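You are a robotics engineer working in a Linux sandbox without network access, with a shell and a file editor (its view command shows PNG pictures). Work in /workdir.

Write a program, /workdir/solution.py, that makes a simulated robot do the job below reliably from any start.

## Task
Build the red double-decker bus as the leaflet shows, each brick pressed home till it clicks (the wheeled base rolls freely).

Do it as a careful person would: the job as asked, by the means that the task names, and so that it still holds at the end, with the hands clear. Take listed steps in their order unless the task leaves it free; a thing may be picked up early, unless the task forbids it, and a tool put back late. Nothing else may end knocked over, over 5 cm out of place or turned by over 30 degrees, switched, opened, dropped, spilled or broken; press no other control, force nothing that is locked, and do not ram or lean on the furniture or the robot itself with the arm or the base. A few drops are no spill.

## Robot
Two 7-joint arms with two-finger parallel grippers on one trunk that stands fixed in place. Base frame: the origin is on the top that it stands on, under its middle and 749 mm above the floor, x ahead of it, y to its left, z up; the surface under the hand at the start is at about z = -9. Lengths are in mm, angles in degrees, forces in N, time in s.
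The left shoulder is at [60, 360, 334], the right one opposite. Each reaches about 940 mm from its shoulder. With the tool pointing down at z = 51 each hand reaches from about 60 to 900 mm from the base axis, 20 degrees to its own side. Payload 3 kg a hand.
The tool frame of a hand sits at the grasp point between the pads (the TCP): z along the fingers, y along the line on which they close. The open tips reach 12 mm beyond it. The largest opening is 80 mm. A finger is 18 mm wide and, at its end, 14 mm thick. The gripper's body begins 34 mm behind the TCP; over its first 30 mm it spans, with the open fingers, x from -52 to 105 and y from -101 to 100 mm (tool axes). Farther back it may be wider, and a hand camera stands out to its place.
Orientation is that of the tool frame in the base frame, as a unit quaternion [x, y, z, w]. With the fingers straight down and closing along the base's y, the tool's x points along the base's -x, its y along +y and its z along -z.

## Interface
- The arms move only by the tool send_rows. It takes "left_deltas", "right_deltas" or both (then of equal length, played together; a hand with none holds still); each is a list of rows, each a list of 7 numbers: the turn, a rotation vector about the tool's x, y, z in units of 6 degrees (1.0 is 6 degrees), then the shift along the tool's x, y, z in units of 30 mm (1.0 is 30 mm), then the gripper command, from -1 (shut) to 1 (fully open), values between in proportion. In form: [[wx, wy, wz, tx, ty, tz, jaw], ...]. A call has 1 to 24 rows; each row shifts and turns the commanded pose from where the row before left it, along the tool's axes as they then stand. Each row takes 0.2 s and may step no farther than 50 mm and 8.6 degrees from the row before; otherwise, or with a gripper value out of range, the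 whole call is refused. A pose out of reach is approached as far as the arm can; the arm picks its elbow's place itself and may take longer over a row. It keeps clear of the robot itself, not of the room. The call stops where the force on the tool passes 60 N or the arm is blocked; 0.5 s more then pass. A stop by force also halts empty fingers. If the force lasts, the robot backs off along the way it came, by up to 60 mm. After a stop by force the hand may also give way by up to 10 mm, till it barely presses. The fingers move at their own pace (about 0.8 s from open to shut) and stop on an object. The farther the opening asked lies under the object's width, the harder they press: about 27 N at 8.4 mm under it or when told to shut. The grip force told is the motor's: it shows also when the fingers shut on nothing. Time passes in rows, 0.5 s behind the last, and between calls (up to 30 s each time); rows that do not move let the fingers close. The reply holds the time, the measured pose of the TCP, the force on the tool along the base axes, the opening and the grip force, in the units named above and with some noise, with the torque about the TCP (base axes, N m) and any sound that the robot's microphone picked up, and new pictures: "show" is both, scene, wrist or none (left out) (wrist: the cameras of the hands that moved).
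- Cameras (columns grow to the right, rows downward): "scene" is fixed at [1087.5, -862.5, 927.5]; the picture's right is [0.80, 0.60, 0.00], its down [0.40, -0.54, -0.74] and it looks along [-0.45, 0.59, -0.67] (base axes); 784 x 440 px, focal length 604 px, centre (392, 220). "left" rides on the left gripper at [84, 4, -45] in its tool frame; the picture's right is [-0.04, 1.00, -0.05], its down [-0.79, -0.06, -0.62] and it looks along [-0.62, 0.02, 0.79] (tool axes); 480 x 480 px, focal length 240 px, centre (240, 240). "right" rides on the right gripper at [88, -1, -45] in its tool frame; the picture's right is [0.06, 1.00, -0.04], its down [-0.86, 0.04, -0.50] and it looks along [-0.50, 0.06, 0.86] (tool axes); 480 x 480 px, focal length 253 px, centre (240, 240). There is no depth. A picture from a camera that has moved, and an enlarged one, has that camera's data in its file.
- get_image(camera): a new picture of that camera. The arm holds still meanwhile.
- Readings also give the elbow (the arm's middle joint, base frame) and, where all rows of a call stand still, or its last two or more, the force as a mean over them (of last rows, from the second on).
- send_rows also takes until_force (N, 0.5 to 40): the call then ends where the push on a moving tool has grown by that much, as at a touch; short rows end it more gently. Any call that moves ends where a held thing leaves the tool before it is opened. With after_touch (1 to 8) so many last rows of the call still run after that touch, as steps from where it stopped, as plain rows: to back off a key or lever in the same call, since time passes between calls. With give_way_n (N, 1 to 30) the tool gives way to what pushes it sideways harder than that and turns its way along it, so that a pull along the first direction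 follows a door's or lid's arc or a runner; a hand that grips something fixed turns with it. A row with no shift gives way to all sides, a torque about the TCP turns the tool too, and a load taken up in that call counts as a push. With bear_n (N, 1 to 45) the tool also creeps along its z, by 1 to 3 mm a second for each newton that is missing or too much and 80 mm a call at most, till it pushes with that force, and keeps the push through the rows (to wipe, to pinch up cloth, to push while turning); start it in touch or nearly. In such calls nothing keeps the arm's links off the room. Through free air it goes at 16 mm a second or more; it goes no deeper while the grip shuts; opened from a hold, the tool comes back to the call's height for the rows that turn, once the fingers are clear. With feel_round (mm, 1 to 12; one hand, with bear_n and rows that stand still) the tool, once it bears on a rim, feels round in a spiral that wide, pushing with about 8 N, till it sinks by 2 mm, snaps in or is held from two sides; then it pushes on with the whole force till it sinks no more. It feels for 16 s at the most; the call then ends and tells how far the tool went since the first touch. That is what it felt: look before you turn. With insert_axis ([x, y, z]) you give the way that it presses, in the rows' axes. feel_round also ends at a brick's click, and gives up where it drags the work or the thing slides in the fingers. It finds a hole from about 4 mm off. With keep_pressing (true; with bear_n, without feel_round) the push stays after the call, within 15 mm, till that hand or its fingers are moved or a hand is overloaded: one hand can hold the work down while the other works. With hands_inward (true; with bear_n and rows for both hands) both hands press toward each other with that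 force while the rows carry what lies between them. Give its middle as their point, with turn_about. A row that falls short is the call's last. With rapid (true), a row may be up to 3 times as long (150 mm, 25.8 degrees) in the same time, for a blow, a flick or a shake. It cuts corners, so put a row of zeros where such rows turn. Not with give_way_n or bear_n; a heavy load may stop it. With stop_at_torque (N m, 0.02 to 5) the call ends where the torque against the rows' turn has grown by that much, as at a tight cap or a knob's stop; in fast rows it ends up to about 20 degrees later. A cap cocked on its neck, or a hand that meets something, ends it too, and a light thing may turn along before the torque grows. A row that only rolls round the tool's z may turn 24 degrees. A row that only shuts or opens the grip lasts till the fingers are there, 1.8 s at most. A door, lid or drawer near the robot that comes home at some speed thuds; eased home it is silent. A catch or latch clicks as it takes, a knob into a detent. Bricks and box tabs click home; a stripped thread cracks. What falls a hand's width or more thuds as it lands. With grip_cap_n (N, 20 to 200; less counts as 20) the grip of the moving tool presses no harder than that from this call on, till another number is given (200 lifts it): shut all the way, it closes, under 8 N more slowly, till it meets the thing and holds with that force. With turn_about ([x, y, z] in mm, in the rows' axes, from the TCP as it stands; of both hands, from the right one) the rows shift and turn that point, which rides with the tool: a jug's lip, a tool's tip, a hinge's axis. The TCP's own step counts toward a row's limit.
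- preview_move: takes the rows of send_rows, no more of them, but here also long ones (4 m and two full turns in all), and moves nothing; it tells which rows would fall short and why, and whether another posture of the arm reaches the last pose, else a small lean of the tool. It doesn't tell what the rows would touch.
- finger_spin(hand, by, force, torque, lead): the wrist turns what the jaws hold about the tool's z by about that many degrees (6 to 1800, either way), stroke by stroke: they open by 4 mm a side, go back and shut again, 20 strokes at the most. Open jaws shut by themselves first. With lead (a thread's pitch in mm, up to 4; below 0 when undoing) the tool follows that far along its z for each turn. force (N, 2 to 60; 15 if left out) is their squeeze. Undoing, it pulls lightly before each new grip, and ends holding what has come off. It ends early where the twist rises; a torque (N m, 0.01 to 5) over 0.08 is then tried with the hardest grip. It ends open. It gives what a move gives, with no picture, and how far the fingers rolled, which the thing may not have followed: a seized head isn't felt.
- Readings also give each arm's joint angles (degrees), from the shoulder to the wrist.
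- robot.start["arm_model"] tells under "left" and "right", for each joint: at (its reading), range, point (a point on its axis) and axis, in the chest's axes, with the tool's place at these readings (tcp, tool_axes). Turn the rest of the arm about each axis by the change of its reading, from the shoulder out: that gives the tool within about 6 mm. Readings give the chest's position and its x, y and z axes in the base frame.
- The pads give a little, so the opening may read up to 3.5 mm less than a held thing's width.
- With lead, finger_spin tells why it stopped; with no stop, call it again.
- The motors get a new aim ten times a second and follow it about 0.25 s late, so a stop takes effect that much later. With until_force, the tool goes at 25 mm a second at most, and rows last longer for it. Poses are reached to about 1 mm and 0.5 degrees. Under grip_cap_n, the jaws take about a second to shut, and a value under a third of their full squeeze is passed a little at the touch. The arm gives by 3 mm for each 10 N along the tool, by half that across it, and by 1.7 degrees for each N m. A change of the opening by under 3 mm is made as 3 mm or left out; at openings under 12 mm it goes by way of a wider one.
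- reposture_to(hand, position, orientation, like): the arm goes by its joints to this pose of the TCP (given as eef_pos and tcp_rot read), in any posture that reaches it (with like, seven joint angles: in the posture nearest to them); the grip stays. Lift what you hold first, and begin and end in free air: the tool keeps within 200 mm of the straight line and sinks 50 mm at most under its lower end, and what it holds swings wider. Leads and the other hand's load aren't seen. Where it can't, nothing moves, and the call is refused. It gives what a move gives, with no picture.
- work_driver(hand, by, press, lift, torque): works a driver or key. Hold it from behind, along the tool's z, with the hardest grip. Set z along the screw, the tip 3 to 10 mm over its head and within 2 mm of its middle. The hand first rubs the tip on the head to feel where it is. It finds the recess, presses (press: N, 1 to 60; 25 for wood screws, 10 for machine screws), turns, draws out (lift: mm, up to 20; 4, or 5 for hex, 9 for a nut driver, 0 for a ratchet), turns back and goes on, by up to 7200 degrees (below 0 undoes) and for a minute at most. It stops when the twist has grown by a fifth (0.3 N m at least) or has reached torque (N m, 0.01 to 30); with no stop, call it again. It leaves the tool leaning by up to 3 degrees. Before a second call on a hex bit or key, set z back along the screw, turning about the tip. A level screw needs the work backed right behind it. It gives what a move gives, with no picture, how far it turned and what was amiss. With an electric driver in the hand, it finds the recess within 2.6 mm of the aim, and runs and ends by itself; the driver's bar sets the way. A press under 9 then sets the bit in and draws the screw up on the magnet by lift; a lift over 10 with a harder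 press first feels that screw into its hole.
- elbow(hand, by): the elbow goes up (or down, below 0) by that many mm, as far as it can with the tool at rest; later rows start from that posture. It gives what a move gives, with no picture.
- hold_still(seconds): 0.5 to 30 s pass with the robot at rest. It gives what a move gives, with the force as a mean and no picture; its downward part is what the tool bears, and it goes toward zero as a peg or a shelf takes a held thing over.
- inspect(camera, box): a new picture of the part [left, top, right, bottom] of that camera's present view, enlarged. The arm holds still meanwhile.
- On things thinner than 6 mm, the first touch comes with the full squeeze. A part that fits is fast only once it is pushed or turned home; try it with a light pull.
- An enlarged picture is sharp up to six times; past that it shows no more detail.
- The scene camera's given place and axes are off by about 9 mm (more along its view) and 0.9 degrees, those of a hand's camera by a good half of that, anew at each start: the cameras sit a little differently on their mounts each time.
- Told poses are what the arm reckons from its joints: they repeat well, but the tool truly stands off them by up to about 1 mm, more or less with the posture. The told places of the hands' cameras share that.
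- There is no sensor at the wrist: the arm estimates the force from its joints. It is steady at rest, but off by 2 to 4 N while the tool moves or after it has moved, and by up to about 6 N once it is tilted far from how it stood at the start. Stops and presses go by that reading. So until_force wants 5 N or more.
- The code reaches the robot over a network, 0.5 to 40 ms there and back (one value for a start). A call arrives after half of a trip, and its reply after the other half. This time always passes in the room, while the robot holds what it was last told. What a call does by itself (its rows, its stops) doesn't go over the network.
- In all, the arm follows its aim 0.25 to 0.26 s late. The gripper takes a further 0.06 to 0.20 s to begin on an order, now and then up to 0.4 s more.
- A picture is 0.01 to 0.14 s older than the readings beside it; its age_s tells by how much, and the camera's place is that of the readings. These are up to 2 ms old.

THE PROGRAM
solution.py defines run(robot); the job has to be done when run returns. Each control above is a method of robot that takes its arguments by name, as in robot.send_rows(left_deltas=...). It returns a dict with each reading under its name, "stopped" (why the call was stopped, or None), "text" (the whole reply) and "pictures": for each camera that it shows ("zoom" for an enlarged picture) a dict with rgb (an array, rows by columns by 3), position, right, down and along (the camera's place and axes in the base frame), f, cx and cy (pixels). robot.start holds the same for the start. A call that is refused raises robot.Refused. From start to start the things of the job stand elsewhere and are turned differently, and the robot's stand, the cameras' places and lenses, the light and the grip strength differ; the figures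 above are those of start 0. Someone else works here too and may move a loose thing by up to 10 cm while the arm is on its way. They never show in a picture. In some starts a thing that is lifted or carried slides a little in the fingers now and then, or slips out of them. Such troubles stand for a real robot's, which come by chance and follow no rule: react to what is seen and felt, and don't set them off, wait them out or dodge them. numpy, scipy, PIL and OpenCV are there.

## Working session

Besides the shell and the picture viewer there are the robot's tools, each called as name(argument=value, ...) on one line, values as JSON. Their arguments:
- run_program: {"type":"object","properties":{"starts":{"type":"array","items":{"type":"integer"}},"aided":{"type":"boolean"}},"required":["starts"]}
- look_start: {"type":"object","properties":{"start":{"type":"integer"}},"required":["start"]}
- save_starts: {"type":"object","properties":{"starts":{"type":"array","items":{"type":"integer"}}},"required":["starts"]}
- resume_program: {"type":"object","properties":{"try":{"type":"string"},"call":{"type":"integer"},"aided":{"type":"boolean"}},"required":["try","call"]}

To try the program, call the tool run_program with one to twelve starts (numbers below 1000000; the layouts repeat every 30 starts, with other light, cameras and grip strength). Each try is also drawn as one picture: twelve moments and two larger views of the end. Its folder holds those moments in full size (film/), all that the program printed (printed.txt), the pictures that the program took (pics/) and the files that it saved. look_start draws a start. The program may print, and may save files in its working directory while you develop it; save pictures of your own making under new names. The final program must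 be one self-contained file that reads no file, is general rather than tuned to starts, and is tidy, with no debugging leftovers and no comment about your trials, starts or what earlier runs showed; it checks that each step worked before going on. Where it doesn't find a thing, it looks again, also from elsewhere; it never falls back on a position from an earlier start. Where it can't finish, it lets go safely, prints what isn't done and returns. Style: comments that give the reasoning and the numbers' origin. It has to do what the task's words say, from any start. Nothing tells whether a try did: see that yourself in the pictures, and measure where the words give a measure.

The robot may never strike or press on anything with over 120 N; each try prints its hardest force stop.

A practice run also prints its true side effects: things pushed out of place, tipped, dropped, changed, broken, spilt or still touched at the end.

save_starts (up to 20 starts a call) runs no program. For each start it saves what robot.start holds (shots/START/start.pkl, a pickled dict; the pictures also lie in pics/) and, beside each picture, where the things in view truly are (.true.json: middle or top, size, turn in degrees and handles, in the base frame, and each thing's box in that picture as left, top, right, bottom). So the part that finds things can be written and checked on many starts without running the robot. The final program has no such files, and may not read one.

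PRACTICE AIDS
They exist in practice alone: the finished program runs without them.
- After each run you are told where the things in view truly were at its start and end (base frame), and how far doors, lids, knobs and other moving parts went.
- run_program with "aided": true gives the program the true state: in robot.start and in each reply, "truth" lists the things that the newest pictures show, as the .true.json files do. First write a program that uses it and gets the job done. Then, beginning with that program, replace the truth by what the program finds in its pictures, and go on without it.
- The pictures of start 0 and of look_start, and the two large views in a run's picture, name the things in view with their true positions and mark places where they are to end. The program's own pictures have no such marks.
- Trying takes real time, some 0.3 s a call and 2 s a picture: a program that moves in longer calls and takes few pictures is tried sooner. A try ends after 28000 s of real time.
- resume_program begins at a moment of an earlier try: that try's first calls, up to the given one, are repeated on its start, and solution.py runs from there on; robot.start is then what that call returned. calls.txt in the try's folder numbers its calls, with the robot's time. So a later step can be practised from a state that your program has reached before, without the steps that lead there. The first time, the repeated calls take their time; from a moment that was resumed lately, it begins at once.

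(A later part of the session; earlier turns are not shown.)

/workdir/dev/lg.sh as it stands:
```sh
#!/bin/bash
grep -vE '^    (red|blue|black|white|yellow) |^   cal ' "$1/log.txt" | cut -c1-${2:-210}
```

View /workdir/dev/o.png

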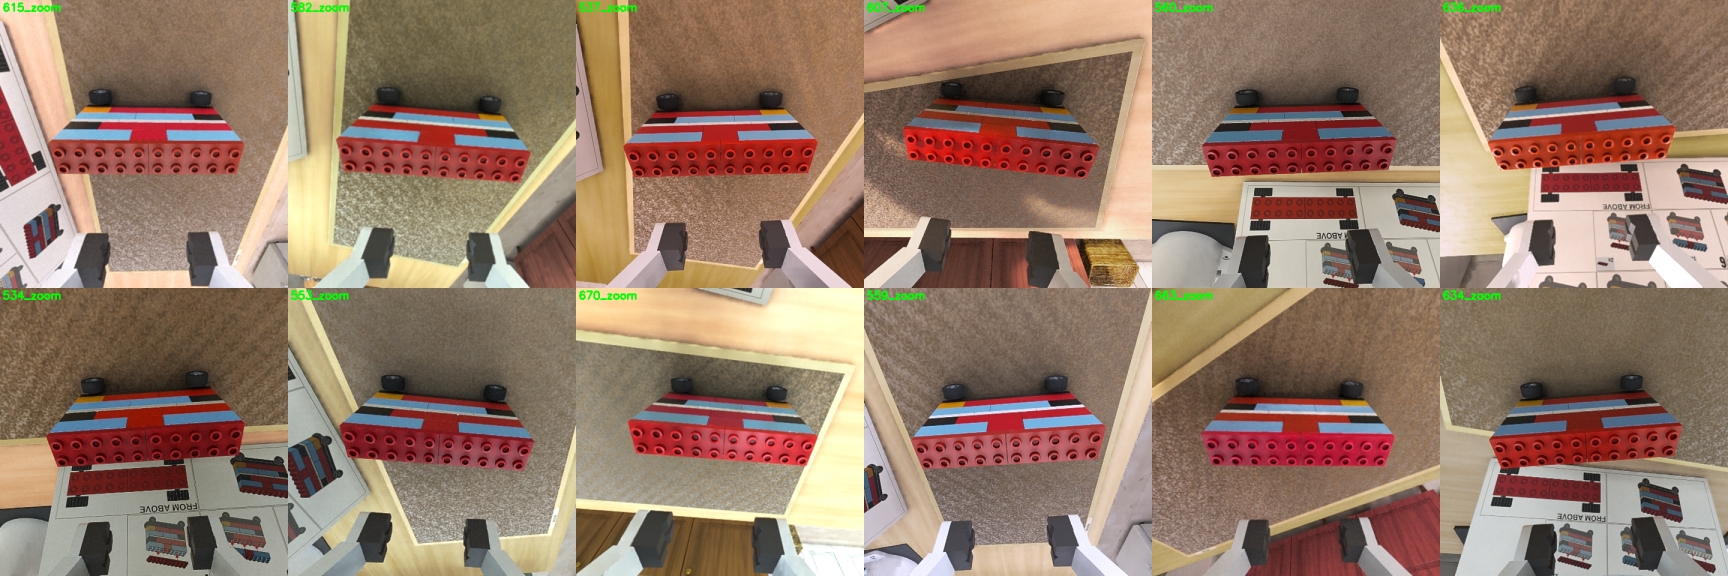

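run_program(starts=[90000,120001,150002,210004,270005,330006,390007,450008,510009,600015,720016,840017])

```text
start 90000: the program ran to its end; ended at 925 s after 627 calls; force stops 0; side effects: none; picture: runs/030_start90000/film.png
truly, at the start (base frame, mm): black wheeled base middle [528.0, -22.0, 18.0], turned 165.0 degrees; red two-by-four brick middle [531.0, 188.0, 11.0], turned -144.0 degrees; red two-by-four brick middle [368.0, -188.0, 11.0], turned -65.0 degrees; yellow two-by-two brick middle [370.0, -83.0, 11.0], turned 42.0 degrees; black two-by-two brick middle [381.0, -384.0, 11.0], turned -126.0 degrees; light blue two-by-four brick middle [410.0, 177.0, 11.0], turned -37.0 degrees; light blue two-by-four brick middle [690.0, 216.0, 11.0], turned 97.0 degrees; white two-by-three building plate middle [478.0, -379.0, 5.0], turned -92.0 degrees; white two-by-four building plate middle [557.0, -161.0, 5.0], turned -92.0 degrees; white two-by-three building plate middle [649.0, -325.0, 5.0], turned -51.0 degrees; red two-by-four brick middle [365.0, -316.0, 11.0], turned 21.0 degrees; red two-by-four brick middle [437.0, 111.0, 11.0], turned -15.0 degrees; black two-by-two brick middle [478.0, -144.0, 11.0], turned 42.0 degrees; light blue two-by-four brick middle [609.0, -213.0, 11.0], turned 43.0 degrees; red two-by-two brick middle [531.0, -302.0, 11.0], turned 132.0 degrees; light blue two-by-four brick middle [611.0, -401.0, 11.0], turned -131.0 degrees
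truly, at the end (base frame, mm): black wheeled base middle [561.0, -40.0, 18.0], turned 176.0 degrees; red two-by-four brick middle [609.0, -43.0, 88.0], turned -4.0 degrees; red two-by-four brick middle [609.0, -43.0, 43.0], turned -4.0 degrees; yellow two-by-two brick middle [497.0, -35.0, 43.0], turned -4.0 degrees; black two-by-two brick middle [497.0, -35.0, 88.0], turned -4.0 degrees; light blue two-by-four brick middle [513.0, -36.0, 62.0], turned 176.0 degrees; light blue two-by-four brick middle [609.0, -43.0, 107.0], turned 176.0 degrees; white two-by-three building plate middle [505.0, -36.0, 75.0], turned -4.0 degrees; white two-by-four building plate middle [561.0, -39.0, 75.0], turned 176.0 degrees; white two-by-three building plate middle [617.0, -43.0, 75.0], turned 176.0 degrees; red two-by-four brick middle [545.0, -38.0, 88.0], turned 176.0 degrees; red two-by-four brick middle [545.0, -38.0, 43.0], turned 176.0 degrees; black two-by-two brick middle [625.0, -44.0, 62.0], turned -4.0 degrees; light blue two-by-four brick middle [577.0, -41.0, 62.0], turned -4.0 degrees; red two-by-two brick middle [561.0, -39.0, 107.0], turned 86.0 degrees; light blue two-by-four brick middle [513.0, -36.0, 107.0], turned -4.0 degrees
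Setback: the black 2x2 brick met something as it was put down
Setback: the black 2x2 brick isn't where it was
The bus is built.

start 120001: the program ran to its end; ended at 806 s after 523 calls; force stops 0; side effects: none; picture: runs/030_start120001/film.png
truly, at the start (base frame, mm): black wheeled base middle [437.0, 139.0, 26.0], turned -83.0 degrees; red two-by-four brick middle [485.0, 319.0, 20.0], turned 59.0 degrees; red two-by-four brick middle [348.0, -224.0, 20.0], turned 11.0 degrees; yellow two-by-two brick middle [339.0, -288.0, 20.0], turned -59.0 degrees; black two-by-two brick middle [594.0, 66.0, 20.0], turned -140.0 degrees; light blue two-by-four brick middle [729.0, 334.0, 17.0], turned 35.0 degrees; light blue two-by-four brick middle [416.0, -326.0, 20.0], turned -39.0 degrees; white two-by-three building plate middle [573.0, -352.0, 13.0], turned 70.0 degrees; white two-by-four building plate middle [662.0, -156.0, 13.0], turned 136.0 degrees; white two-by-three building plate middle [479.0, -331.0, 13.0], turned -4.0 degrees; red two-by-four brick middle [634.0, -332.0, 20.0], turned -144.0 degrees; red two-by-four brick middle [691.0, 102.0, 20.0], turned -23.0 degrees; black two-by-two brick middle [499.0, -108.0, 20.0], turned 38.0 degrees; light blue two-by-four brick middle [522.0, -41.0, 20.0], turned 142.0 degrees; red two-by-two brick middle [640.0, 5.0, 20.0], turned 59.0 degrees; light blue two-by-four brick middle [545.0, -218.0, 20.0], turned 114.0 degrees
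truly, at the end (base frame, mm): black wheeled base middle [436.0, 140.0, 26.0], turned -99.0 degrees; red two-by-four brick middle [428.0, 93.0, 52.0], turned 81.0 degrees; red two-by-four brick middle [428.0, 93.0, 97.0], turned 81.0 degrees; yellow two-by-two brick middle [446.0, 203.0, 52.0], turned 171.0 degrees; black two-by-two brick middle [426.0, 77.0, 71.0], turned 171.0 degrees; light blue two-by-four brick middle [444.0, 188.0, 71.0], turned -99.0 degrees; light blue two-by-four brick middle [443.0, 188.0, 116.0], turned 81.0 degrees; white two-by-three building plate middle [445.0, 196.0, 84.0], turned 81.0 degrees; white two-by-four building plate middle [436.0, 140.0, 84.0], turned 81.0 degrees; white two-by-three building plate middle [427.0, 85.0, 84.0], turned 81.0 degrees; red two-by-four brick middle [438.0, 156.0, 97.0], turned -99.0 degrees; red two-by-four brick middle [439.0, 156.0, 52.0], turned -99.0 degrees; black two-by-two brick middle [446.0, 203.0, 97.0], turned 81.0 degrees; light blue two-by-four brick middle [433.0, 125.0, 71.0], turned 81.0 degrees; red two-by-two brick middle [436.0, 140.0, 116.0], turned 81.0 degrees; light blue two-by-four brick middle [428.0, 93.0, 116.0], turned 81.0 degrees
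The bus is built.

start 150002: the program ran to its end; ended at 922 s after 581 calls; force stops 0; side effects: none; picture: runs/030_start150002/film.png
truly, at the start (base frame, mm): black wheeled base middle [577.0, 340.0, 16.0], turned 172.0 degrees; red two-by-four brick middle [430.0, 26.0, 13.0], turned 1.0 degrees; red two-by-four brick middle [421.0, -146.0, 13.0], turned -95.0 degrees; yellow two-by-two brick middle [580.0, -314.0, 13.0], turned 162.0 degrees; black two-by-two brick middle [620.0, -187.0, 13.0], turned -66.0 degrees; light blue two-by-four brick middle [438.0, 320.0, 13.0], turned -118.0 degrees; light blue two-by-four brick middle [478.0, 110.0, 13.0], turned 163.0 degrees; white two-by-three building plate middle [770.0, -301.0, 2.0], turned 52.0 degrees; white two-by-four building plate middle [486.0, -370.0, 5.0], turned -70.0 degrees; white two-by-three building plate middle [707.0, -95.0, 7.0], turned 60.0 degrees; red two-by-four brick middle [462.0, -286.0, 13.0], turned 172.0 degrees; red two-by-four brick middle [605.0, -22.0, 13.0], turned -113.0 degrees; black two-by-two brick middle [575.0, 36.0, 13.0], turned -118.0 degrees; light blue two-by-four brick middle [696.0, -177.0, 13.0], turned -117.0 degrees; red two-by-two brick middle [417.0, 229.0, 13.0], turned 151.0 degrees; light blue two-by-four brick middle [616.0, -109.0, 13.0], turned -130.0 degrees
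truly, at the end (base frame, mm): black wheeled base middle [453.0, 192.0, 19.0], turned 117.0 degrees; red two-by-four brick middle [475.0, 150.0, 45.0], turned -63.0 degrees; red two-by-four brick middle [445.0, 206.0, 90.0], turned -63.0 degrees; yellow two-by-two brick middle [424.0, 249.0, 45.0], turned -153.0 degrees; black two-by-two brick middle [423.0, 249.0, 90.0], turned 27.0 degrees; light blue two-by-four brick middle [431.0, 235.0, 64.0], turned -63.0 degrees; light blue two-by-four brick middle [460.0, 178.0, 64.0], turned 117.0 degrees; white two-by-three building plate middle [427.0, 242.0, 77.0], turned -63.0 degrees; white two-by-four building plate middle [453.0, 192.0, 77.0], turned -63.0 degrees; white two-by-three building plate middle [478.0, 142.0, 77.0], turned 117.0 degrees; red two-by-four brick middle [474.0, 149.0, 90.0], turned -63.0 degrees; red two-by-four brick middle [445.0, 207.0, 45.0], turned -63.0 degrees; black two-by-two brick middle [482.0, 135.0, 64.0], turned -63.0 degrees; light blue two-by-four brick middle [431.0, 235.0, 109.0], turned -63.0 degrees; red two-by-two brick middle [452.0, 192.0, 109.0], turned 117.0 degrees; light blue two-by-four brick middle [474.0, 149.0, 109.0], turned -63.0 degrees
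The bus is built.

start 210004: the program ran to its end; ended at 815 s after 519 calls; force stops 0; side effects: none; picture: runs/030_start210004/film.png
truly, at the start (base frame, mm): black wheeled base middle [641.0, -18.0, 27.0], turned -178.0 degrees; red two-by-four brick middle [474.0, -312.0, 20.0], turned -43.0 degrees; red two-by-four brick middle [487.0, -115.0, 20.0], turned 79.0 degrees; yellow two-by-two brick middle [426.0, -19.0, 20.0], turned 26.0 degrees; black two-by-two brick middle [396.0, -223.0, 20.0], turned 117.0 degrees; light blue two-by-four brick middle [739.0, 356.0, 20.0], turned 44.0 degrees; light blue two-by-four brick middle [409.0, -125.0, 20.0], turned 27.0 degrees; white two-by-three building plate middle [667.0, -310.0, 14.0], turned -82.0 degrees; white two-by-four building plate middle [673.0, -192.0, 14.0], turned 63.0 degrees; white two-by-three building plate middle [500.0, -268.0, 14.0], turned 128.0 degrees; red two-by-four brick middle [708.0, 207.0, 20.0], turned 82.0 degrees; red two-by-four brick middle [540.0, 184.0, 20.0], turned 90.0 degrees; black two-by-two brick middle [453.0, -216.0, 20.0], turned -156.0 degrees; light blue two-by-four brick middle [645.0, -100.0, 20.0], turned -173.0 degrees; red two-by-two brick middle [516.0, 282.0, 20.0], turned -79.0 degrees; light blue two-by-four brick middle [488.0, -2.0, 20.0], turned 45.0 degrees
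truly, at the end (base frame, mm): black wheeled base middle [626.0, -16.0, 27.0], turned -109.0 degrees; red two-by-four brick middle [630.0, -1.0, 97.0], turned -109.0 degrees; red two-by-four brick middle [610.0, -61.0, 52.0], turned 71.0 degrees; yellow two-by-two brick middle [646.0, 45.0, 52.0], turned 71.0 degrees; black two-by-two brick middle [646.0, 45.0, 97.0], turned 162.0 degrees; light blue two-by-four brick middle [641.0, 30.0, 116.0], turned 72.0 degrees; light blue two-by-four brick middle [641.0, 30.0, 72.0], turned 71.0 degrees; white two-by-three building plate middle [608.0, -69.0, 84.0], turned -109.0 degrees; white two-by-four building plate middle [625.0, -16.0, 84.0], turned 71.0 degrees; white two-by-three building plate middle [643.0, 37.0, 84.0], turned -109.0 degrees; red two-by-four brick middle [610.0, -61.0, 97.0], turned 72.0 degrees; red two-by-four brick middle [631.0, -1.0, 52.0], turned -109.0 degrees; black two-by-two brick middle [605.0, -77.0, 72.0], turned -109.0 degrees; light blue two-by-four brick middle [610.0, -61.0, 116.0], turned 72.0 degrees; red two-by-two brick middle [625.0, -16.0, 116.0], turned -109.0 degrees; light blue two-by-four brick middle [620.0, -31.0, 72.0], turned 71.0 degrees
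The bus is built.

start 270005: the program ran to its end; ended at 835 s after 571 calls; force stops 0; side effects: none; picture: runs/030_start270005/film.png
truly, at the start (base frame, mm): black wheeled base middle [422.0, 154.0, 24.0], turned 112.0 degrees; red two-by-four brick middle [442.0, -158.0, 18.0], turned 32.0 degrees; red two-by-four brick middle [559.0, 378.0, 18.0], turned 63.0 degrees; yellow two-by-two brick middle [515.0, -45.0, 18.0], turned 134.0 degrees; black two-by-two brick middle [496.0, -286.0, 18.0], turned 68.0 degrees; light blue two-by-four brick middle [646.0, -172.0, 18.0], turned -83.0 degrees; light blue two-by-four brick middle [573.0, -232.0, 18.0], turned -112.0 degrees; white two-by-three building plate middle [505.0, -129.0, 11.0], turned 112.0 degrees; white two-by-four building plate middle [665.0, -52.0, 11.0], turned -90.0 degrees; white two-by-three building plate middle [736.0, -166.0, 11.0], turned -113.0 degrees; red two-by-four brick middle [395.0, 305.0, 18.0], turned 143.0 degrees; red two-by-four brick middle [491.0, 362.0, 18.0], turned 106.0 degrees; black two-by-two brick middle [568.0, 91.0, 18.0], turned -33.0 degrees; light blue two-by-four brick middle [571.0, -148.0, 18.0], turned 91.0 degrees; red two-by-two brick middle [395.0, 7.0, 18.0], turned -66.0 degrees; light blue two-by-four brick middle [546.0, 446.0, 14.0], turned -163.0 degrees
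truly, at the end (base frame, mm): black wheeled base middle [445.0, 152.0, 24.0], turned -170.0 degrees; red two-by-four brick middle [430.0, 150.0, 95.0], turned 11.0 degrees; red two-by-four brick middle [492.0, 161.0, 95.0], turned -170.0 degrees; yellow two-by-two brick middle [382.0, 141.0, 50.0], turned -80.0 degrees; black two-by-two brick middle [382.0, 141.0, 95.0], turned -170.0 degrees; light blue two-by-four brick middle [492.0, 161.0, 114.0], turned -170.0 degrees; light blue two-by-four brick middle [398.0, 144.0, 114.0], turned 11.0 degrees; white two-by-three building plate middle [500.0, 163.0, 82.0], turned 10.0 degrees; white two-by-four building plate middle [445.0, 152.0, 82.0], turned -170.0 degrees; white two-by-three building plate middle [390.0, 142.0, 82.0], turned 11.0 degrees; red two-by-four brick middle [492.0, 161.0, 50.0], turned -170.0 degrees; red two-by-four brick middle [430.0, 150.0, 50.0], turned 10.0 degrees; black two-by-two brick middle [508.0, 164.0, 69.0], turned -80.0 degrees; light blue two-by-four brick middle [398.0, 144.0, 69.0], turned -170.0 degrees; red two-by-two brick middle [445.0, 153.0, 114.0], turned 100.0 degrees; light blue two-by-four brick middle [461.0, 155.0, 69.0], turned 10.0 degrees
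The bus is built.

start 330006: the program ran to its end; ended at 992 s after 671 calls; force stops 0; side effects: none; picture: runs/030_start330006/film.png
truly, at the start (base frame, mm): black wheeled base middle [469.0, 210.0, 24.0], turned 82.0 degrees; red two-by-four brick middle [617.0, -175.0, 18.0], turned 23.0 degrees; red two-by-four brick middle [597.0, 154.0, 18.0], turned -11.0 degrees; yellow two-by-two brick middle [543.0, 38.0, 18.0], turned -9.0 degrees; black two-by-two brick middle [419.0, -244.0, 18.0], turned -160.0 degrees; light blue two-by-four brick middle [642.0, 272.0, 18.0], turned -68.0 degrees; light blue two-by-four brick middle [427.0, -88.0, 18.0], turned 149.0 degrees; white two-by-three building plate middle [680.0, -299.0, 12.0], turned -48.0 degrees; white two-by-four building plate middle [519.0, -246.0, 12.0], turned 72.0 degrees; white two-by-three building plate middle [513.0, -102.0, 12.0], turned -134.0 degrees; red two-by-four brick middle [693.0, 20.0, 18.0], turned -153.0 degrees; red two-by-four brick middle [687.0, 193.0, 18.0], turned -10.0 degrees; black two-by-two brick middle [519.0, -17.0, 18.0], turned -20.0 degrees; light blue two-by-four brick middle [546.0, -168.0, 18.0], turned 94.0 degrees; red two-by-two brick middle [470.0, -156.0, 18.0], turned -24.0 degrees; light blue two-by-four brick middle [364.0, -298.0, 18.0], turned -148.0 degrees
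truly, at the end (base frame, mm): black wheeled base middle [468.0, 152.0, 24.0], turned 84.0 degrees; red two-by-four brick middle [470.0, 168.0, 95.0], turned 84.0 degrees; red two-by-four brick middle [463.0, 104.0, 50.0], turned -96.0 degrees; yellow two-by-two brick middle [475.0, 216.0, 50.0], turned 174.0 degrees; black two-by-two brick middle [475.0, 216.0, 95.0], turned 174.0 degrees; light blue two-by-four brick middle [473.0, 200.0, 69.0], turned -96.0 degrees; light blue two-by-four brick middle [463.0, 104.0, 114.0], turned 84.0 degrees; white two-by-three building plate middle [474.0, 208.0, 82.0], turned -96.0 degrees; white two-by-four building plate middle [468.0, 152.0, 82.0], turned 84.0 degrees; white two-by-three building plate middle [462.0, 96.0, 82.0], turned -96.0 degrees; red two-by-four brick middle [463.0, 104.0, 95.0], turned -96.0 degrees; red two-by-four brick middle [470.0, 168.0, 50.0], turned -96.0 degrees; black two-by-two brick middle [461.0, 88.0, 69.0], turned -96.0 degrees; light blue two-by-four brick middle [466.0, 136.0, 69.0], turned 84.0 degrees; red two-by-two brick middle [468.0, 152.0, 114.0], turned -6.0 degrees; light blue two-by-four brick middle [473.0, 200.0, 114.0], turned -96.0 degrees
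Setback: the black 2x2 brick slipped out of the fingers
The bus is built.

start 390007: the program ran to its end; ended at 908 s after 586 calls; force stops 0; side effects: none; picture: runs/030_start390007/film.png
truly, at the start (base frame, mm): black wheeled base middle [469.0, -17.0, 24.0], turned 169.0 degrees; red two-by-four brick middle [679.0, -192.0, 18.0], turned 34.0 degrees; red two-by-four brick middle [571.0, -100.0, 18.0], turned -114.0 degrees; yellow two-by-two brick middle [685.0, 39.0, 18.0], turned 35.0 degrees; black two-by-two brick middle [372.0, -273.0, 18.0], turned 75.0 degrees; light blue two-by-four brick middle [670.0, 312.0, 18.0], turned -54.0 degrees; light blue two-by-four brick middle [492.0, -311.0, 18.0], turned -62.0 degrees; white two-by-three building plate middle [632.0, -118.0, 12.0], turned -24.0 degrees; white two-by-four building plate middle [398.0, -118.0, 12.0], turned 125.0 degrees; white two-by-three building plate middle [652.0, -276.0, 12.0], turned 64.0 degrees; red two-by-four brick middle [702.0, -101.0, 18.0], turned 96.0 degrees; red two-by-four brick middle [715.0, 207.0, 18.0], turned 143.0 degrees; black two-by-two brick middle [593.0, -18.0, 18.0], turned 5.0 degrees; light blue two-by-four brick middle [511.0, 206.0, 18.0], turned -153.0 degrees; red two-by-two brick middle [492.0, -144.0, 18.0], turned -70.0 degrees; light blue two-by-four brick middle [573.0, -198.0, 18.0], turned -30.0 degrees
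truly, at the end (base frame, mm): black wheeled base middle [466.0, 69.0, 24.0], turned 81.0 degrees; red two-by-four brick middle [458.0, 21.0, 95.0], turned 80.0 degrees; red two-by-four brick middle [458.0, 21.0, 50.0], turned -99.0 degrees; yellow two-by-two brick middle [476.0, 132.0, 50.0], turned -9.0 degrees; black two-by-two brick middle [476.0, 132.0, 95.0], turned 81.0 degrees; light blue two-by-four brick middle [458.0, 21.0, 114.0], turned -100.0 degrees; light blue two-by-four brick middle [474.0, 116.0, 114.0], turned -99.0 degrees; white two-by-three building plate middle [457.0, 14.0, 82.0], turned -99.0 degrees; white two-by-four building plate middle [466.0, 69.0, 82.0], turned 81.0 degrees; white two-by-three building plate middle [475.0, 124.0, 82.0], turned 81.0 degrees; red two-by-four brick middle [469.0, 85.0, 95.0], turned 81.0 degrees; red two-by-four brick middle [469.0, 85.0, 50.0], turned 81.0 degrees; black two-by-two brick middle [456.0, 6.0, 69.0], turned -9.0 degrees; light blue two-by-four brick middle [474.0, 116.0, 69.0], turned -99.0 degrees; red two-by-two brick middle [466.0, 69.0, 114.0], turned -99.0 degrees; light blue two-by-four brick middle [463.0, 53.0, 69.0], turned -99.0 degrees
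Setback: the black 2x10 base slipped out of the fingers
Setback: the red 2x4 brick isn't where it was
The bus is built.

start 450008: the program ran to its end; ended at 967 s after 654 calls; force stops 0; side effects: none; picture: runs/030_start450008/film.png
truly, at the start (base frame, mm): black wheeled base middle [472.0, 138.0, 21.0], turned 94.0 degrees; red two-by-four brick middle [587.0, 268.0, 15.0], turned -169.0 degrees; red two-by-four brick middle [428.0, -155.0, 15.0], turned 89.0 degrees; yellow two-by-two brick middle [565.0, -313.0, 15.0], turned -73.0 degrees; black two-by-two brick middle [366.0, -72.0, 15.0], turned -74.0 degrees; light blue two-by-four brick middle [683.0, 260.0, 15.0], turned 23.0 degrees; light blue two-by-four brick middle [341.0, -261.0, 15.0], turned -128.0 degrees; white two-by-three building plate middle [600.0, -388.0, 8.0], turned 129.0 degrees; white two-by-four building plate middle [512.0, -377.0, 8.0], turned -122.0 degrees; white two-by-three building plate middle [536.0, -115.0, 8.0], turned -60.0 degrees; red two-by-four brick middle [550.0, 55.0, 15.0], turned 160.0 degrees; red two-by-four brick middle [659.0, -100.0, 15.0], turned 97.0 degrees; black two-by-two brick middle [615.0, -172.0, 15.0], turned 179.0 degrees; light blue two-by-four brick middle [432.0, -344.0, 15.0], turned 152.0 degrees; red two-by-two brick middle [576.0, -44.0, 15.0], turned -21.0 degrees; light blue two-by-four brick middle [495.0, -235.0, 15.0], turned 79.0 degrees
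truly, at the end (base frame, mm): black wheeled base middle [473.0, 126.0, 21.0], turned 94.0 degrees; red two-by-four brick middle [477.0, 78.0, 47.0], turned 94.0 degrees; red two-by-four brick middle [472.0, 142.0, 92.0], turned 94.0 degrees; yellow two-by-two brick middle [468.0, 190.0, 47.0], turned 4.0 degrees; black two-by-two brick middle [478.0, 63.0, 66.0], turned -176.0 degrees; light blue two-by-four brick middle [474.0, 110.0, 66.0], turned -86.0 degrees; light blue two-by-four brick middle [476.0, 78.0, 111.0], turned -86.0 degrees; white two-by-three building plate middle [469.0, 182.0, 79.0], turned 94.0 degrees; white two-by-four building plate middle [473.0, 126.0, 79.0], turned -86.0 degrees; white two-by-three building plate middle [477.0, 71.0, 79.0], turned -86.0 degrees; red two-by-four brick middle [472.0, 142.0, 47.0], turned 94.0 degrees; red two-by-four brick middle [476.0, 78.0, 92.0], turned 94.0 degrees; black two-by-two brick middle [468.0, 190.0, 92.0], turned -176.0 degrees; light blue two-by-four brick middle [469.0, 174.0, 111.0], turned -86.0 degrees; red two-by-two brick middle [473.0, 126.0, 111.0], turned 4.0 degrees; light blue two-by-four brick middle [470.0, 174.0, 66.0], turned 94.0 degrees
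Setback: the yellow 2x2 brick isn't where it was
Setback: the red 2x5 plate slipped out of the fingers
The bus is built.

start 510009: the program ran to its end; ended at 1033 s after 692 calls; force stops 0; side effects: none; picture: runs/030_start510009/film.png
truly, at the start (base frame, mm): black wheeled base middle [662.0, 31.0, 18.0], turned 170.0 degrees; red two-by-four brick middle [584.0, 220.0, 11.0], turned 6.0 degrees; red two-by-four brick middle [699.0, -133.0, 11.0], turned -55.0 degrees; yellow two-by-two brick middle [536.0, -266.0, 11.0], turned -122.0 degrees; black two-by-two brick middle [578.0, -258.0, 11.0], turned 167.0 degrees; light blue two-by-four brick middle [649.0, 391.0, 11.0], turned -100.0 degrees; light blue two-by-four brick middle [471.0, -214.0, 11.0], turned -9.0 degrees; white two-by-three building plate middle [575.0, -127.0, 5.0], turned -149.0 degrees; white two-by-four building plate middle [652.0, -50.0, 5.0], turned -140.0 degrees; white two-by-three building plate middle [418.0, -118.0, 5.0], turned 99.0 degrees; red two-by-four brick middle [479.0, 174.0, 11.0], turned 138.0 degrees; red two-by-four brick middle [732.0, -220.0, 11.0], turned 54.0 degrees; black two-by-two brick middle [521.0, 40.0, 11.0], turned 15.0 degrees; light blue two-by-four brick middle [493.0, -152.0, 11.0], turned 26.0 degrees; red two-by-two brick middle [529.0, 101.0, 11.0], turned -33.0 degrees; light blue two-by-four brick middle [462.0, 371.0, 11.0], turned 144.0 degrees
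truly, at the end (base frame, mm): black wheeled base middle [611.0, -9.0, 18.0], turned -129.0 degrees; red two-by-four brick middle [601.0, -22.0, 43.0], turned -129.0 degrees; red two-by-four brick middle [641.0, 28.0, 43.0], turned -129.0 degrees; yellow two-by-two brick middle [571.0, -59.0, 43.0], turned -129.0 degrees; black two-by-two brick middle [651.0, 41.0, 62.0], turned 141.0 degrees; light blue two-by-four brick middle [641.0, 28.0, 107.0], turned 51.0 degrees; light blue two-by-four brick middle [581.0, -46.0, 62.0], turned 51.0 degrees; white two-by-three building plate middle [646.0, 34.0, 75.0], turned 51.0 degrees; white two-by-four building plate middle [611.0, -9.0, 75.0], turned -129.0 degrees; white two-by-three building plate middle [576.0, -53.0, 75.0], turned 51.0 degrees; red two-by-four brick middle [641.0, 28.0, 88.0], turned -129.0 degrees; red two-by-four brick middle [601.0, -21.0, 88.0], turned 51.0 degrees; black two-by-two brick middle [571.0, -59.0, 88.0], turned -129.0 degrees; light blue two-by-four brick middle [621.0, 3.0, 62.0], turned 51.0 degrees; red two-by-two brick middle [611.0, -9.0, 107.0], turned -129.0 degrees; light blue two-by-four brick middle [581.0, -46.0, 107.0], turned 51.0 degrees
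Setback: the black 2x2 brick isn't where it was
Setback: the blue 2x4 brick slipped out of the fingers
Setback: the red 2x5 plate slipped out of the fingers
The bus is built.

start 600015: the program ran to its end; ended at 901 s after 612 calls; force stops 0; side effects: none; picture: runs/030_start600015/film.png
truly, at the start (base frame, mm): black wheeled base middle [421.0, 28.0, 20.0], turned -153.0 degrees; red two-by-four brick middle [718.0, -152.0, 14.0], turned -136.0 degrees; red two-by-four brick middle [466.0, -367.0, 14.0], turned 18.0 degrees; yellow two-by-two brick middle [564.0, -236.0, 14.0], turned 92.0 degrees; black two-by-two brick middle [521.0, -24.0, 14.0], turned 179.0 degrees; light blue two-by-four brick middle [629.0, 195.0, 14.0], turned -26.0 degrees; light blue two-by-four brick middle [560.0, -329.0, 14.0], turned -20.0 degrees; white two-by-three building plate middle [582.0, -171.0, 7.0], turned -172.0 degrees; white two-by-four building plate middle [645.0, -284.0, 7.0], turned -82.0 degrees; white two-by-three building plate middle [653.0, -72.0, 7.0], turned -50.0 degrees; red two-by-four brick middle [549.0, 327.0, 14.0], turned -78.0 degrees; red two-by-four brick middle [441.0, -287.0, 14.0], turned -83.0 degrees; black two-by-two brick middle [450.0, 278.0, 14.0], turned -12.0 degrees; light blue two-by-four brick middle [466.0, -119.0, 14.0], turned -155.0 degrees; red two-by-two brick middle [505.0, -153.0, 14.0], turned 102.0 degrees; light blue two-by-four brick middle [372.0, 203.0, 14.0], turned 16.0 degrees
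truly, at the end (base frame, mm): black wheeled base middle [398.0, 79.0, 20.0], turned -78.0 degrees; red two-by-four brick middle [394.0, 94.0, 46.0], turned -78.0 degrees; red two-by-four brick middle [394.0, 94.0, 91.0], turned 102.0 degrees; yellow two-by-two brick middle [384.0, 141.0, 46.0], turned 102.0 degrees; black two-by-two brick middle [411.0, 16.0, 65.0], turned 102.0 degrees; light blue two-by-four brick middle [407.0, 32.0, 110.0], turned -78.0 degrees; light blue two-by-four brick middle [387.0, 126.0, 110.0], turned 102.0 degrees; white two-by-three building plate middle [386.0, 134.0, 78.0], turned -78.0 degrees; white two-by-four building plate middle [397.0, 79.0, 78.0], turned -78.0 degrees; white two-by-three building plate middle [409.0, 24.0, 78.0], turned -78.0 degrees; red two-by-four brick middle [408.0, 32.0, 46.0], turned -78.0 degrees; red two-by-four brick middle [408.0, 32.0, 90.0], turned -78.0 degrees; black two-by-two brick middle [384.0, 141.0, 91.0], turned -78.0 degrees; light blue two-by-four brick middle [387.0, 126.0, 65.0], turned -78.0 degrees; red two-by-two brick middle [397.0, 79.0, 110.0], turned 102.0 degrees; light blue two-by-four brick middle [401.0, 63.0, 65.0], turned -78.0 degrees
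Setback: the red 2x5 plate isn't where it was
The bus is built.

start 720016: the program ran to its end; ended at 859 s after 572 calls; force stops 0; side effects: none; picture: runs/030_start720016/film.png
truly, at the start (base frame, mm): black wheeled base middle [486.0, 42.0, 20.0], turned -113.0 degrees; red two-by-four brick middle [613.0, 36.0, 13.0], turned -112.0 degrees; red two-by-four brick middle [469.0, -193.0, 13.0], turned 139.0 degrees; yellow two-by-two brick middle [453.0, -327.0, 13.0], turned -14.0 degrees; black two-by-two brick middle [370.0, -260.0, 13.0], turned 52.0 degrees; light blue two-by-four brick middle [602.0, -211.0, 13.0], turned -55.0 degrees; light blue two-by-four brick middle [716.0, 144.0, 13.0], turned 32.0 degrees; white two-by-three building plate middle [656.0, -268.0, 7.0], turned 104.0 degrees; white two-by-four building plate middle [551.0, -307.0, 7.0], turned 39.0 degrees; white two-by-three building plate middle [396.0, -196.0, 7.0], turned -151.0 degrees; red two-by-four brick middle [326.0, -321.0, 13.0], turned -146.0 degrees; red two-by-four brick middle [392.0, -126.0, 13.0], turned 50.0 degrees; black two-by-two brick middle [645.0, -28.0, 13.0], turned -60.0 degrees; light blue two-by-four brick middle [723.0, 79.0, 13.0], turned -134.0 degrees; red two-by-two brick middle [488.0, 246.0, 13.0], turned -152.0 degrees; light blue two-by-four brick middle [769.0, 265.0, 13.0], turned -20.0 degrees
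truly, at the end (base frame, mm): black wheeled base middle [481.0, 37.0, 20.0], turned -112.0 degrees; red two-by-four brick middle [463.0, -8.0, 45.0], turned -112.0 degrees; red two-by-four brick middle [463.0, -8.0, 90.0], turned 68.0 degrees; yellow two-by-two brick middle [506.0, 96.0, 45.0], turned -22.0 degrees; black two-by-two brick middle [506.0, 96.0, 90.0], turned 67.0 degrees; light blue two-by-four brick middle [463.0, -8.0, 109.0], turned -112.0 degrees; light blue two-by-four brick middle [475.0, 22.0, 65.0], turned 68.0 degrees; white two-by-three building plate middle [503.0, 89.0, 77.0], turned 67.0 degrees; white two-by-four building plate middle [481.0, 37.0, 77.0], turned 68.0 degrees; white two-by-three building plate middle [460.0, -15.0, 77.0], turned -112.0 degrees; red two-by-four brick middle [487.0, 52.0, 90.0], turned 68.0 degrees; red two-by-four brick middle [487.0, 52.0, 45.0], turned 68.0 degrees; black two-by-two brick middle [457.0, -22.0, 65.0], turned -22.0 degrees; light blue two-by-four brick middle [500.0, 81.0, 65.0], turned 68.0 degrees; red two-by-two brick middle [481.0, 37.0, 110.0], turned 157.0 degrees; light blue two-by-four brick middle [499.0, 81.0, 109.0], turned 67.0 degrees
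Setback: the red 2x5 plate isn't where it was
The bus is built.

start 840017: the program ran to its end; ended at 1639 s after 1118 calls; force stops 0; side effects: none; picture: runs/030_start840017/film.png
truly, at the start (base frame, mm): black wheeled base middle [442.0, -170.0, 23.0], turned -57.0 degrees; red two-by-four brick middle [628.0, -555.0, 17.0], turned 125.0 degrees; red two-by-four brick middle [644.0, -321.0, 17.0], turned -179.0 degrees; yellow two-by-two brick middle [564.0, -250.0, 17.0], turned 168.0 degrees; black two-by-two brick middle [456.0, -466.0, 17.0], turned -22.0 degrees; light blue two-by-four brick middle [630.0, -9.0, 17.0], turned 106.0 degrees; light blue two-by-four brick middle [498.0, -570.0, 17.0], turned 156.0 degrees; white two-by-three building plate middle [745.0, -342.0, 11.0], turned 22.0 degrees; white two-by-four building plate middle [732.0, -424.0, 11.0], turned 117.0 degrees; white two-by-three building plate middle [700.0, -201.0, 11.0], turned -17.0 degrees; red two-by-four brick middle [420.0, -22.0, 17.0], turned 117.0 degrees; red two-by-four brick middle [403.0, 44.0, 17.0], turned 26.0 degrees; black two-by-two brick middle [512.0, -298.0, 17.0], turned 47.0 degrees; light blue two-by-four brick middle [626.0, -394.0, 17.0], turned 175.0 degrees; red two-by-two brick middle [750.0, -521.0, 17.0], turned 167.0 degrees; light blue two-by-four brick middle [568.0, -82.0, 17.0], turned 1.0 degrees
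truly, at the end (base frame, mm): black wheeled base middle [429.0, -179.0, 23.0], turned -76.0 degrees; red two-by-four brick middle [425.0, -164.0, 94.0], turned -76.0 degrees; red two-by-four brick middle [441.0, -226.0, 94.0], turned 104.0 degrees; yellow two-by-two brick middle [413.0, -117.0, 49.0], turned 104.0 degrees; black two-by-two brick middle [445.0, -241.0, 68.0], turned -166.0 degrees; light blue two-by-four brick middle [441.0, -226.0, 113.0], turned 104.0 degrees; light blue two-by-four brick middle [417.0, -133.0, 113.0], turned -76.0 degrees; white two-by-three building plate middle [415.0, -125.0, 81.0], turned 104.0 degrees; white two-by-four building plate middle [429.0, -179.0, 81.0], turned 104.0 degrees; white two-by-three building plate middle [443.0, -234.0, 81.0], turned -76.0 degrees; red two-by-four brick middle [441.0, -226.0, 49.0], turned 104.0 degrees; red two-by-four brick middle [425.0, -164.0, 49.0], turned 104.0 degrees; black two-by-two brick middle [413.0, -117.0, 94.0], turned 104.0 degrees; light blue two-by-four brick middle [417.0, -133.0, 68.0], turned -76.0 degrees; red two-by-two brick middle [429.0, -179.0, 113.0], turned -166.0 degrees; light blue two-by-four brick middle [433.0, -195.0, 68.0], turned -76.0 degrees
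Setback: the black 2x10 base isn't where it was
Setback: the yellow 2x2 brick didn't click home
Setback: the yellow 2x2 brick sticks to the bus where it doesn't belong
Setback: the yellow 2x2 brick didn't click home
Setback: the yellow 2x2 brick didn't click home
Setback: the yellow 2x2 brick sticks to the bus where it doesn't belong
Setback: the bus isn't to be seen
The bus is built.
```

```bash
cd /workdir/dev; ./lg.sh ../runs/030_start840017 150 | awk '/^ADD 3/,/^ADD 4/' | sed -E 's/^     press \[([^]]*)\] h ([^ ]*) F \[([^]]*)\].*/   P h=\2 F=\3/' | head -190
```

```text
ADD 3 yellow 2x2 brick [ 564.78 -249.81    4.69] 236.1 cpu 63.96
   examine right yellow 2x2 brick mark 0.94 change [ 0.41 -0.43  0.47 -0.09  0.37 -0.03] z 0.47 tilt 0.38
   hover right yaw 0 lean 0.0 open 40.6 cost -7.25 mark 0.95 [ 0.53  0.17  0.18 -0.03 -0.3  -0.06]
   shut short -0.06 z 19.04 err [0.28 0.05 0.04] 30.7 66.1 [-0.9  1.7  0.1] 257.1
   load mark 0.88 [ 0.13  0.    0.14 -0.01  0.22 -0.13] sd [0.14 0.03 0.08 0.14 0.11 0.16]
   bus mark 0.82 [ 0.45  0.25  0.06 -0.01  0.07 -0.6 ] sd [0.04 0.03 0.11 0.16 0.1  0.05] [ 14.  14.  17. 144. -12.  23. -48.]
     stage [ 0.02  0.34 -5.96 -0.35 -0.16  0.2 ] away -2.2
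     stage [ 0.01  0.14 -5.66 -0.35  0.    0.2 ] away -2.2
   P h=4.36 F=-0.7  0.2  1.2
   P h=4.16 F=-1.7  0.   7.5
   P h=4.16 F= 1.  -0.1 11.4
   P h=4.16 F= 1.4 -0.3 18.3
   P h=4.36 F= 2.8  0.3 22.3
   P h=4.36 F= 2.5  0.1 29.5
   pressed 0 0 click False False [ 0.6  -0.46 -4.35 -0.11  0.08  0.2 ] [-0.6  1.6  1.6]
   free? 0.83 [-2.13  0.14 -0.06 -0.   -0.19  0.04]
   examine right black 2x10 base mark 0.72 change [-2.11 -1.32  0.08 -0.42  0.01  0.01] z 0.1 tilt 0.47
   load mark 0.89 [-0.21  0.03  0.1   0.12 -0.19 -0.07] sd [0.14 0.03 0.08 0.14 0.11 0.17]
   bus mark 0.82 [-0.22  0.83  0.1   0.42 -0.03 -0.01] sd [0.03 0.03 0.11 0.16 0.09 0.05] [ 16.  14.  15. 144. -11.  22. -48.]
     stage [ 0.27 -0.21 -5.96 -0.38  0.23 -0.14] away -2.2
   P h=3.56 F= 0.3 -0.1  0.7
   P h=2.96 F=-2.  -0.6  6.4
   P h=2.56 F= 2.5 -0.7  7.9
      heard click 286.4
   P h=0.26 F= 5.1 -0.6  7.7
   pressed 0 0 click True True [ 0.14  0.43 -0.26 -0.38  0.07 -0.13] [1.6 1.6 1.2]
      heard pop 288.4
   examine right black 2x10 base mark 0.15 change [-45.92  -6.89  -3.14  14.87 -10.45   0.46] z -2.98 tilt 18.16
SETBACK 3 the black 2x10 base isn't where it was
      heard click, thud 300.0
mat [ 548.81 -231.23    5.16] 14.09 [170.16 350.35   0.  ] 0.7 board [ 334.66 -291.48   -3.84] 9.08 0.81
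   find_bus 0.71 [ 402.12 -202.08    0.16] -160.31 4.18 was [ 450.84 -173.16    5.35]
mat [ 547.96 -230.97    5.16] 14.04 [170.02 350.05   0.  ] 0.7 board [ 334.58 -290.45   -3.84] 9.09 0.81
   find_bus 0.63 [ 403.09 -201.91   -0.5 ] -160.32 4.02 was [ 402.12 -202.08    0.16]
   hunt yellow 2x2 brick still missing 1 (array([ 629.71, -465.46,    5.16]), np.float64(0.0))
   straighten [ 24.   7.  14.  90.   6. 101.  25.] [ 32.   7.   5.  90.   7. 101.  24.] [ 0.25  0.06 -0.3  -0.01 -0.1   0.03]
mat [ 548.12 -230.39    5.16] 14.1 [169.87 349.71   0.  ] 0.7 board [ 334.84 -290.2    -3.84] 9.28 0.79
   find_bus 0.7 [ 400.93 -202.84    0.24] 19.64 3.97 was [ 403.09 -201.91   -0.5 ]
   hunt yellow 2x2 brick still missing 0 (array([ 458.96, -181.44,   37.61]), np.float64(4.329837256893483))
   examine right black 2x10 base mark 0.73 change [ 0.14  0.13  0.73  0.43 -0.01  0.06] z -4.18 tilt 3.96
   examine right black 2x10 base mark 0.75 change [ 0.12  0.08  0.1   0.12  0.03 -0.01] z -4.07 tilt 3.93
   marks 0.8 0.72
   CHECK False [-0.04 -0.93  1.34  0.01 -0.45 -0.36]
   P h=4.41 F= 1.  -0.1  3.8
   P h=4.31 F= 1.5 -2.3  9.6
   P h=4.31 F= 0.6 -0.8 16.7
   P h=4.31 F= 0.8 -1.4 21.7
   P h=4.21 F= 0.6 -1.7 26.5
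   P h=4.21 F= 0.1 -1.8 33.9
   examine right black 2x10 base mark 0.74 change [ 9.09 -0.07 -0.49 -0.02 -0.84 -0.55] z -4.41 tilt 3.96
   marks 0.82 0.61
   CHECK False [ 0.69 -1.12  1.79 -0.17 -2.15 -1.22]
   P h=4.04 F= 0.4 -0.8  4.4
   P h=3.44 F= 0.6 -0.6  7.8
   P h=3.44 F= 0.7  0.9 13.2
   P h=3.24 F= 0.7  1.5 17.5
   P h=3.24 F= 1.4 -0.1 24.3
   P h=3.24 F= 1.2 -0.6 29.5
   P h=3.24 F= 0.9  0.5 37.1
   P h=3.24 F= 1.5 -0.2 41. 
   P h=3.44 F= 1.8 -0.8 45.8
   P h=3.24 F= 1.3 -1.8 52.6
   examine right black 2x10 base mark 0.74 change [ 2.    0.36 -0.68 -0.2  -2.44 -1.35] z -4.18 tilt 3.98
   marks 0.81 0.6
   CHECK False [ 0.57 -1.32  2.19 -0.17 -2.15 -1.07]
   P h=3.79 F=-0.5  0.4  2.3
   P h=3.29 F=-0.9 -0.7  6.7
   P h=2.79 F=-1.9  2.2 12.5
   P h=2.79 F=-1.   0.4 17.8
   P h=2.79 F=-0.8  0.1 22.3
   P h=3.09 F=-1.6  1.1 28.9
   P h=3.09 F=-1.8  0.9 33.4
   P h=2.99 F=-2.3  2.7 40. 
   P h=2.99 F=-2.2  1.9 44.4
   P h=2.99 F=-1.2 -0.5 48.5
SETBACK 3 the yellow 2x2 brick didn't click home
   straighten [ 13.  11. -14.  85.  -3. 103. -15.] [  6.  11.  -6.  85.  -4. 104. -14.] [-0.09  0.33  0.3   0.04 -0.09  0.12]
mat [ 548.6  -231.44    5.16] 14.04 [170.19 350.4    0.  ] 0.7 board [ 334.59 -289.01   -3.84] 9.41 0.8
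   find_bus 0.69 [ 411.33 -199.03   -0.61] 19.98 4.01 was [ 406.43 -200.72    1.86]
mat [ 548.7  -230.2     5.16] 14.12 [169.96 349.91   0.  ] 0.7 board [ 334.42 -290.68   -3.84] 9.11 0.82
   find_bus 0.72 [ 410.15 -198.59    0.96] 19.91 4.33 was [ 411.33 -199.03   -0.61]
   hunt yellow 2x2 brick still missing 0 (array([ 467.75, -177.69,   38.09]), np.float64(4.140062487457131))
   examine right black 2x10 base mark 0.74 change [-1.73 -0.4  -0.05  0.08  0.32 -0.06] z -4.38 tilt 4.01
   examine right black 2x10 base mark 0.75 change [-0.   -0.29  0.01  0.04  0.03 -0.02] z -4.37 tilt 3.99
   marks 0.82 0.67
   CHECK False [ 0.21 -1.24  1.9  -0.12 -1.19 -0.67]
   P h=4.85 F=-1.1  1.6  5. 
   P h=4.35 F=-1.2  2.6  8.8
   P h=4.25 F=-0.9  2.5 14.2
   P h=4.25 F=-0.8  2.3 18.6
   P h=4.25 F=-0.5  1.6 25.7
   P h=4.25 F= 0.3  1.  29.1
   P h=4.25 F=-0.1  0.7 35.4
   examine right black 2x10 base mark 0.75 change [ 2.56  0.11  0.11 -0.08 -1.58 -0.94] z -4.14 tilt 3.94
   marks 0.81 0.62
   CHECK False [ 0.55 -2.06  3.47  0.01 -2.15 -1.22]
SITE [ 433.58 -175.88    5.16] 104.12 from [ 407.44 -199.87    0.54] 21.28
MOVE yellow 2x2 brick [ 467.5  -178.64   37.56] 556.1
   examine right yellow 2x2 brick mark 0.97 change [ 0.52  0.22 -0.49 -0.19 -0.22 -0.22] z 31.94 tilt 3.76
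   hover right yaw 0 lean 3.76 open 40.6 cost -7.25 mark 0.91 [ 0.25  0.1  -0.09  0.2  -0.56 -0.01]
   shut short -0.35 z 50.54 err [-0.85 -0.48 -0.35] 30.7 65.7 [-1.3  1.7 -0.4] 573.1
   free? 0.82 [ 2.69  0.83  5.76  0.07 -2.93 -1.48]
SETBACK 3 the yellow 2x2 brick sticks to the bus where it doesn't belong
   straighten [ 41.  11. -14.  84.   7. 104.  13.] [ 30.  11.  -2.  84.   6. 104.  15.] [-0.22  0.14 -0.28 -0.02 -0.11 -0.11]
   straighten [ 13.  11. -14.  85.  -3. 104. -15.] [  2.  11.  -1.  85.  -4. 104. -14.] [-0.09  0.36 -0.02 -0.04  0.05  0.04]
mat [ 548.55 -231.65    5.16] 14.05 [170.14 350.31   0.  ] 0.7 board [ 334.21 -291.03   -3.84] 9.14 0.79
   find_bus 0.72 [ 410.19 -199.32    0.69] 19.69 4.14 was [ 407.44 -199.87    0.54]
mat [ 548.9  -230.27    5.16] 14.12 [169.99 349.98   0.  ] 0.7 board [ 334.41 -290.68   -3.84] 9.14 0.81
   find_bus 0.72 [ 410.67 -198.87    0.44] 19.68 4.17 was [ 410.19 -199.32    0.69]
   hunt yellow 2x2 brick still missing 0 (array([ 468.62, -177.99,   38.35]), np.float64(4.198888059758243))
   examine right black 2x10 base mark 0.74 change [-1.06 -0.4   0.9   0.09 -0.09 -0.17] z -3.9 tilt 4.26
   examine right black 2x10 base mark 0.75 change [-0.21  0.19 -0.46  0.02  0.27  0.13] z -4.37 tilt 3.99
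   marks 0.81 0.71
   CHECK False [-0.01 -0.99  1.51  0.08 -0.71 -0.4 ]
   P h=4.6 F=-0.2  0.4  4.8
   P h=4.6 F= 0.6 -1.9  8.1
   P h=4.6 F= 0.3 -0.4 14.8
   P h=4.5 F= 1.2 -1.2 19.6
   P h=4.5 F= 1.2 -1.2 24.4
   P h=4.5 F= 2.4 -1.4 31.6
   P h=4.5 F= 1.7 -0.5 35.9
   examine right black 2x10 base mark 0.74 change [-1.21 -0.42  0.16  0.06 -0.89 -0.57] z -4.61 tilt 3.95
   marks 0.81 0.68
   CHECK False [ 0.17 -1.35  2.01 -0.03 -1.1  -0.67]
   P h=5.31 F=-0.7  0.   3.6
   P h=4.91 F=-0.2  0.9  8. 
   P h=4.81 F= 0.3  0.2 12.8
   P h=4.81 F= 0.1 -0.7 19.3
   P h=4.81 F= 0.8 -0.8 23.7
   P h=4.81 F= 0.5 -1.2 27.9
   P h=4.81 F= 0.8 -1.6 34.1
   examine right black 2x10 base mark 0.74 change [ 1.46 -0.27  0.44  0.02 -1.38 -0.83] z -4.41 tilt 3.96
   marks 0.8 0.61
   CHECK False [ 0.4  -1.43  2.25 -0.18 -2.   -1.09]
   P h=4.34 F=0.3 0.1 4.2
   P h=3.84 F= 1.1 -2.4  9.6
   P h=3.84 F= 0.3 -1.2 14.2
   P h=3.84 F= 0.2 -1.  18.9
   P h=3.84 F= 1.  -3.3 23.8
   P h=3.74 F=-0.2 -2.  30.6
   P h=3.84 F=-0.3 -0.8 35. 
SETBACK 3 the yellow 2x2 brick didn't click home
mat [ 548.54 -230.79    5.16] 14.04 [170.04 350.08   0.  ] 0.7 board [ 334.53 -289.29   -3.84] 9.37 0.8
   find_bus 0.72 [ 409.15 -199.74    0.41] 19.8 4.08 was [ 406.1  -201.24    1.21]
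mat [ 548.86 -230.61    5.16] 14.1 [170.02 350.04   0.  ] 0.71 board [ 334.79 -291.49   -3.84] 9.0 0.81
   find_bus 0.62 [ 410.6  -200.47    2.47] 20.38 2.67 was [ 409.15 -199.74    0.41]
   hunt yellow 2x2 brick still missing 0 (array([ 467.34, -178.34,   38.38]), np.float64(4.2254807831063115))
   examine right black 2x10 base mark 0.73 change [-1.86  0.91 -1.14  0.17 -1.74 -0.82] z -3.92 tilt 4.4
   examine right black 2x10 base mark 0.74 change [-0.47  0.07 -0.55 -0.01  0.44  0.18] z -4.51 tilt 3.96
   marks 0.81 0.64
   CHECK False [ 0.43 -1.73  2.93 -0.02 -1.83 -1.03]
   P h=5.29 F=-0.6  1.8  4.1
   P h=4.59 F=-0.5  2.9  9.1
   P h=4.69 F= 0.   1.6 12.9
   P h=4.59 F= 0.1  1.4 17.4
   P h=4.69 F=-0.9  2.7 24. 
   P h=4.69 F=-0.5  1.8 29.5
   P h=4.49 F=-0.1  1.  35.8
   examine right black 2x10 base mark 0.75 change [ 3.16 -0.35  0.13 -0.1  -2.24 -1.31] z -4.58 tilt 3.97
   marks 0.81 0.62
   CHECK False [ 0.54 -1.29  1.99 -0.15 -2.04 -1.16]
   P h=4.43 F= 0.  -2.2  5.5
   P h=4.03 F= 0.4 -1.4  8.7
   P h=3.93 F= 0.7 -0.7 14.4
   P h=3.73 F= 1.  -1.2 18.6
   P h=3.93 F= 1.3 -2.  24.7
   P h=3.93 F= 1.5 -2.8 29.8
   P h=3.93 F= 1.3 -0.8 34.3
   examine right black 2x10 base mark 0.74 change [ 2.72  0.31 -0.51 -0.13 -2.28 -1.3 ] z -4.46 tilt 3.99
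   marks 0.81 0.69
   CHECK False [ 0.16 -1.35  2.06  0.08 -1.08 -0.63]
   P h=5.48 F=-1.1  2.2  3.8
   P h=4.68 F=-0.7  1.7  8.1
   P h=4.58 F=-0.6  1.2 13.3
   P h=4.58 F=-0.6  2.1 19.9
   P h=4.58 F=-0.9  2.5 24.9
   P h=4.58 F= 0.   0.4 29.1
   P h=4.78 F=-0.3  1.7 35.8
SETBACK 3 the yellow 2x2 brick didn't click home
mat [ 548.75 -231.22    5.16] 14.14 [170.08 350.17   0.  ] 0.7 board [ 334.6  -291.53   -3.84] 9.12 0.8
   find_bus 0.73 [ 411.88 -198.89    0.25] 19.65 4.05 was [ 408.61 -199.83    0.27]
mat [ 548.46 -231.2     5.16] 13.93 [170.12 350.25   0.  ] 0.7 board [ 334.02 -291.48   -3.84] 9.07 0.84
   find_bus 0.72 [ 412.07 -198.42    0.37] 19.67 4.03 was [ 411.88 -198.89    0.25]
   hunt yellow 2x2 brick still missing 0 (array([ 470.08, -177.38,   37.24]), np.float64(4.379809278196885))
   examine right black 2x10 base mark 0.74 change [-0.54 -0.56  0.93  0.29 -0.31 -0.24] z -3.9 tilt 4.33
   examine right black 2x10 base mark 0.75 change [-0.12  0.19 -0.4  -0.05  0.44  0.2 ] z -4.31 tilt 3.89
   marks 0.81 0.63
   CHECK False [ 0.4  -1.32  2.22 -0.06 -1.82 -1.05]
   P h=4.31 F=-0.3  0.1  4.5
   P h=3.71 F= 0.5 -0.1  8.4
```

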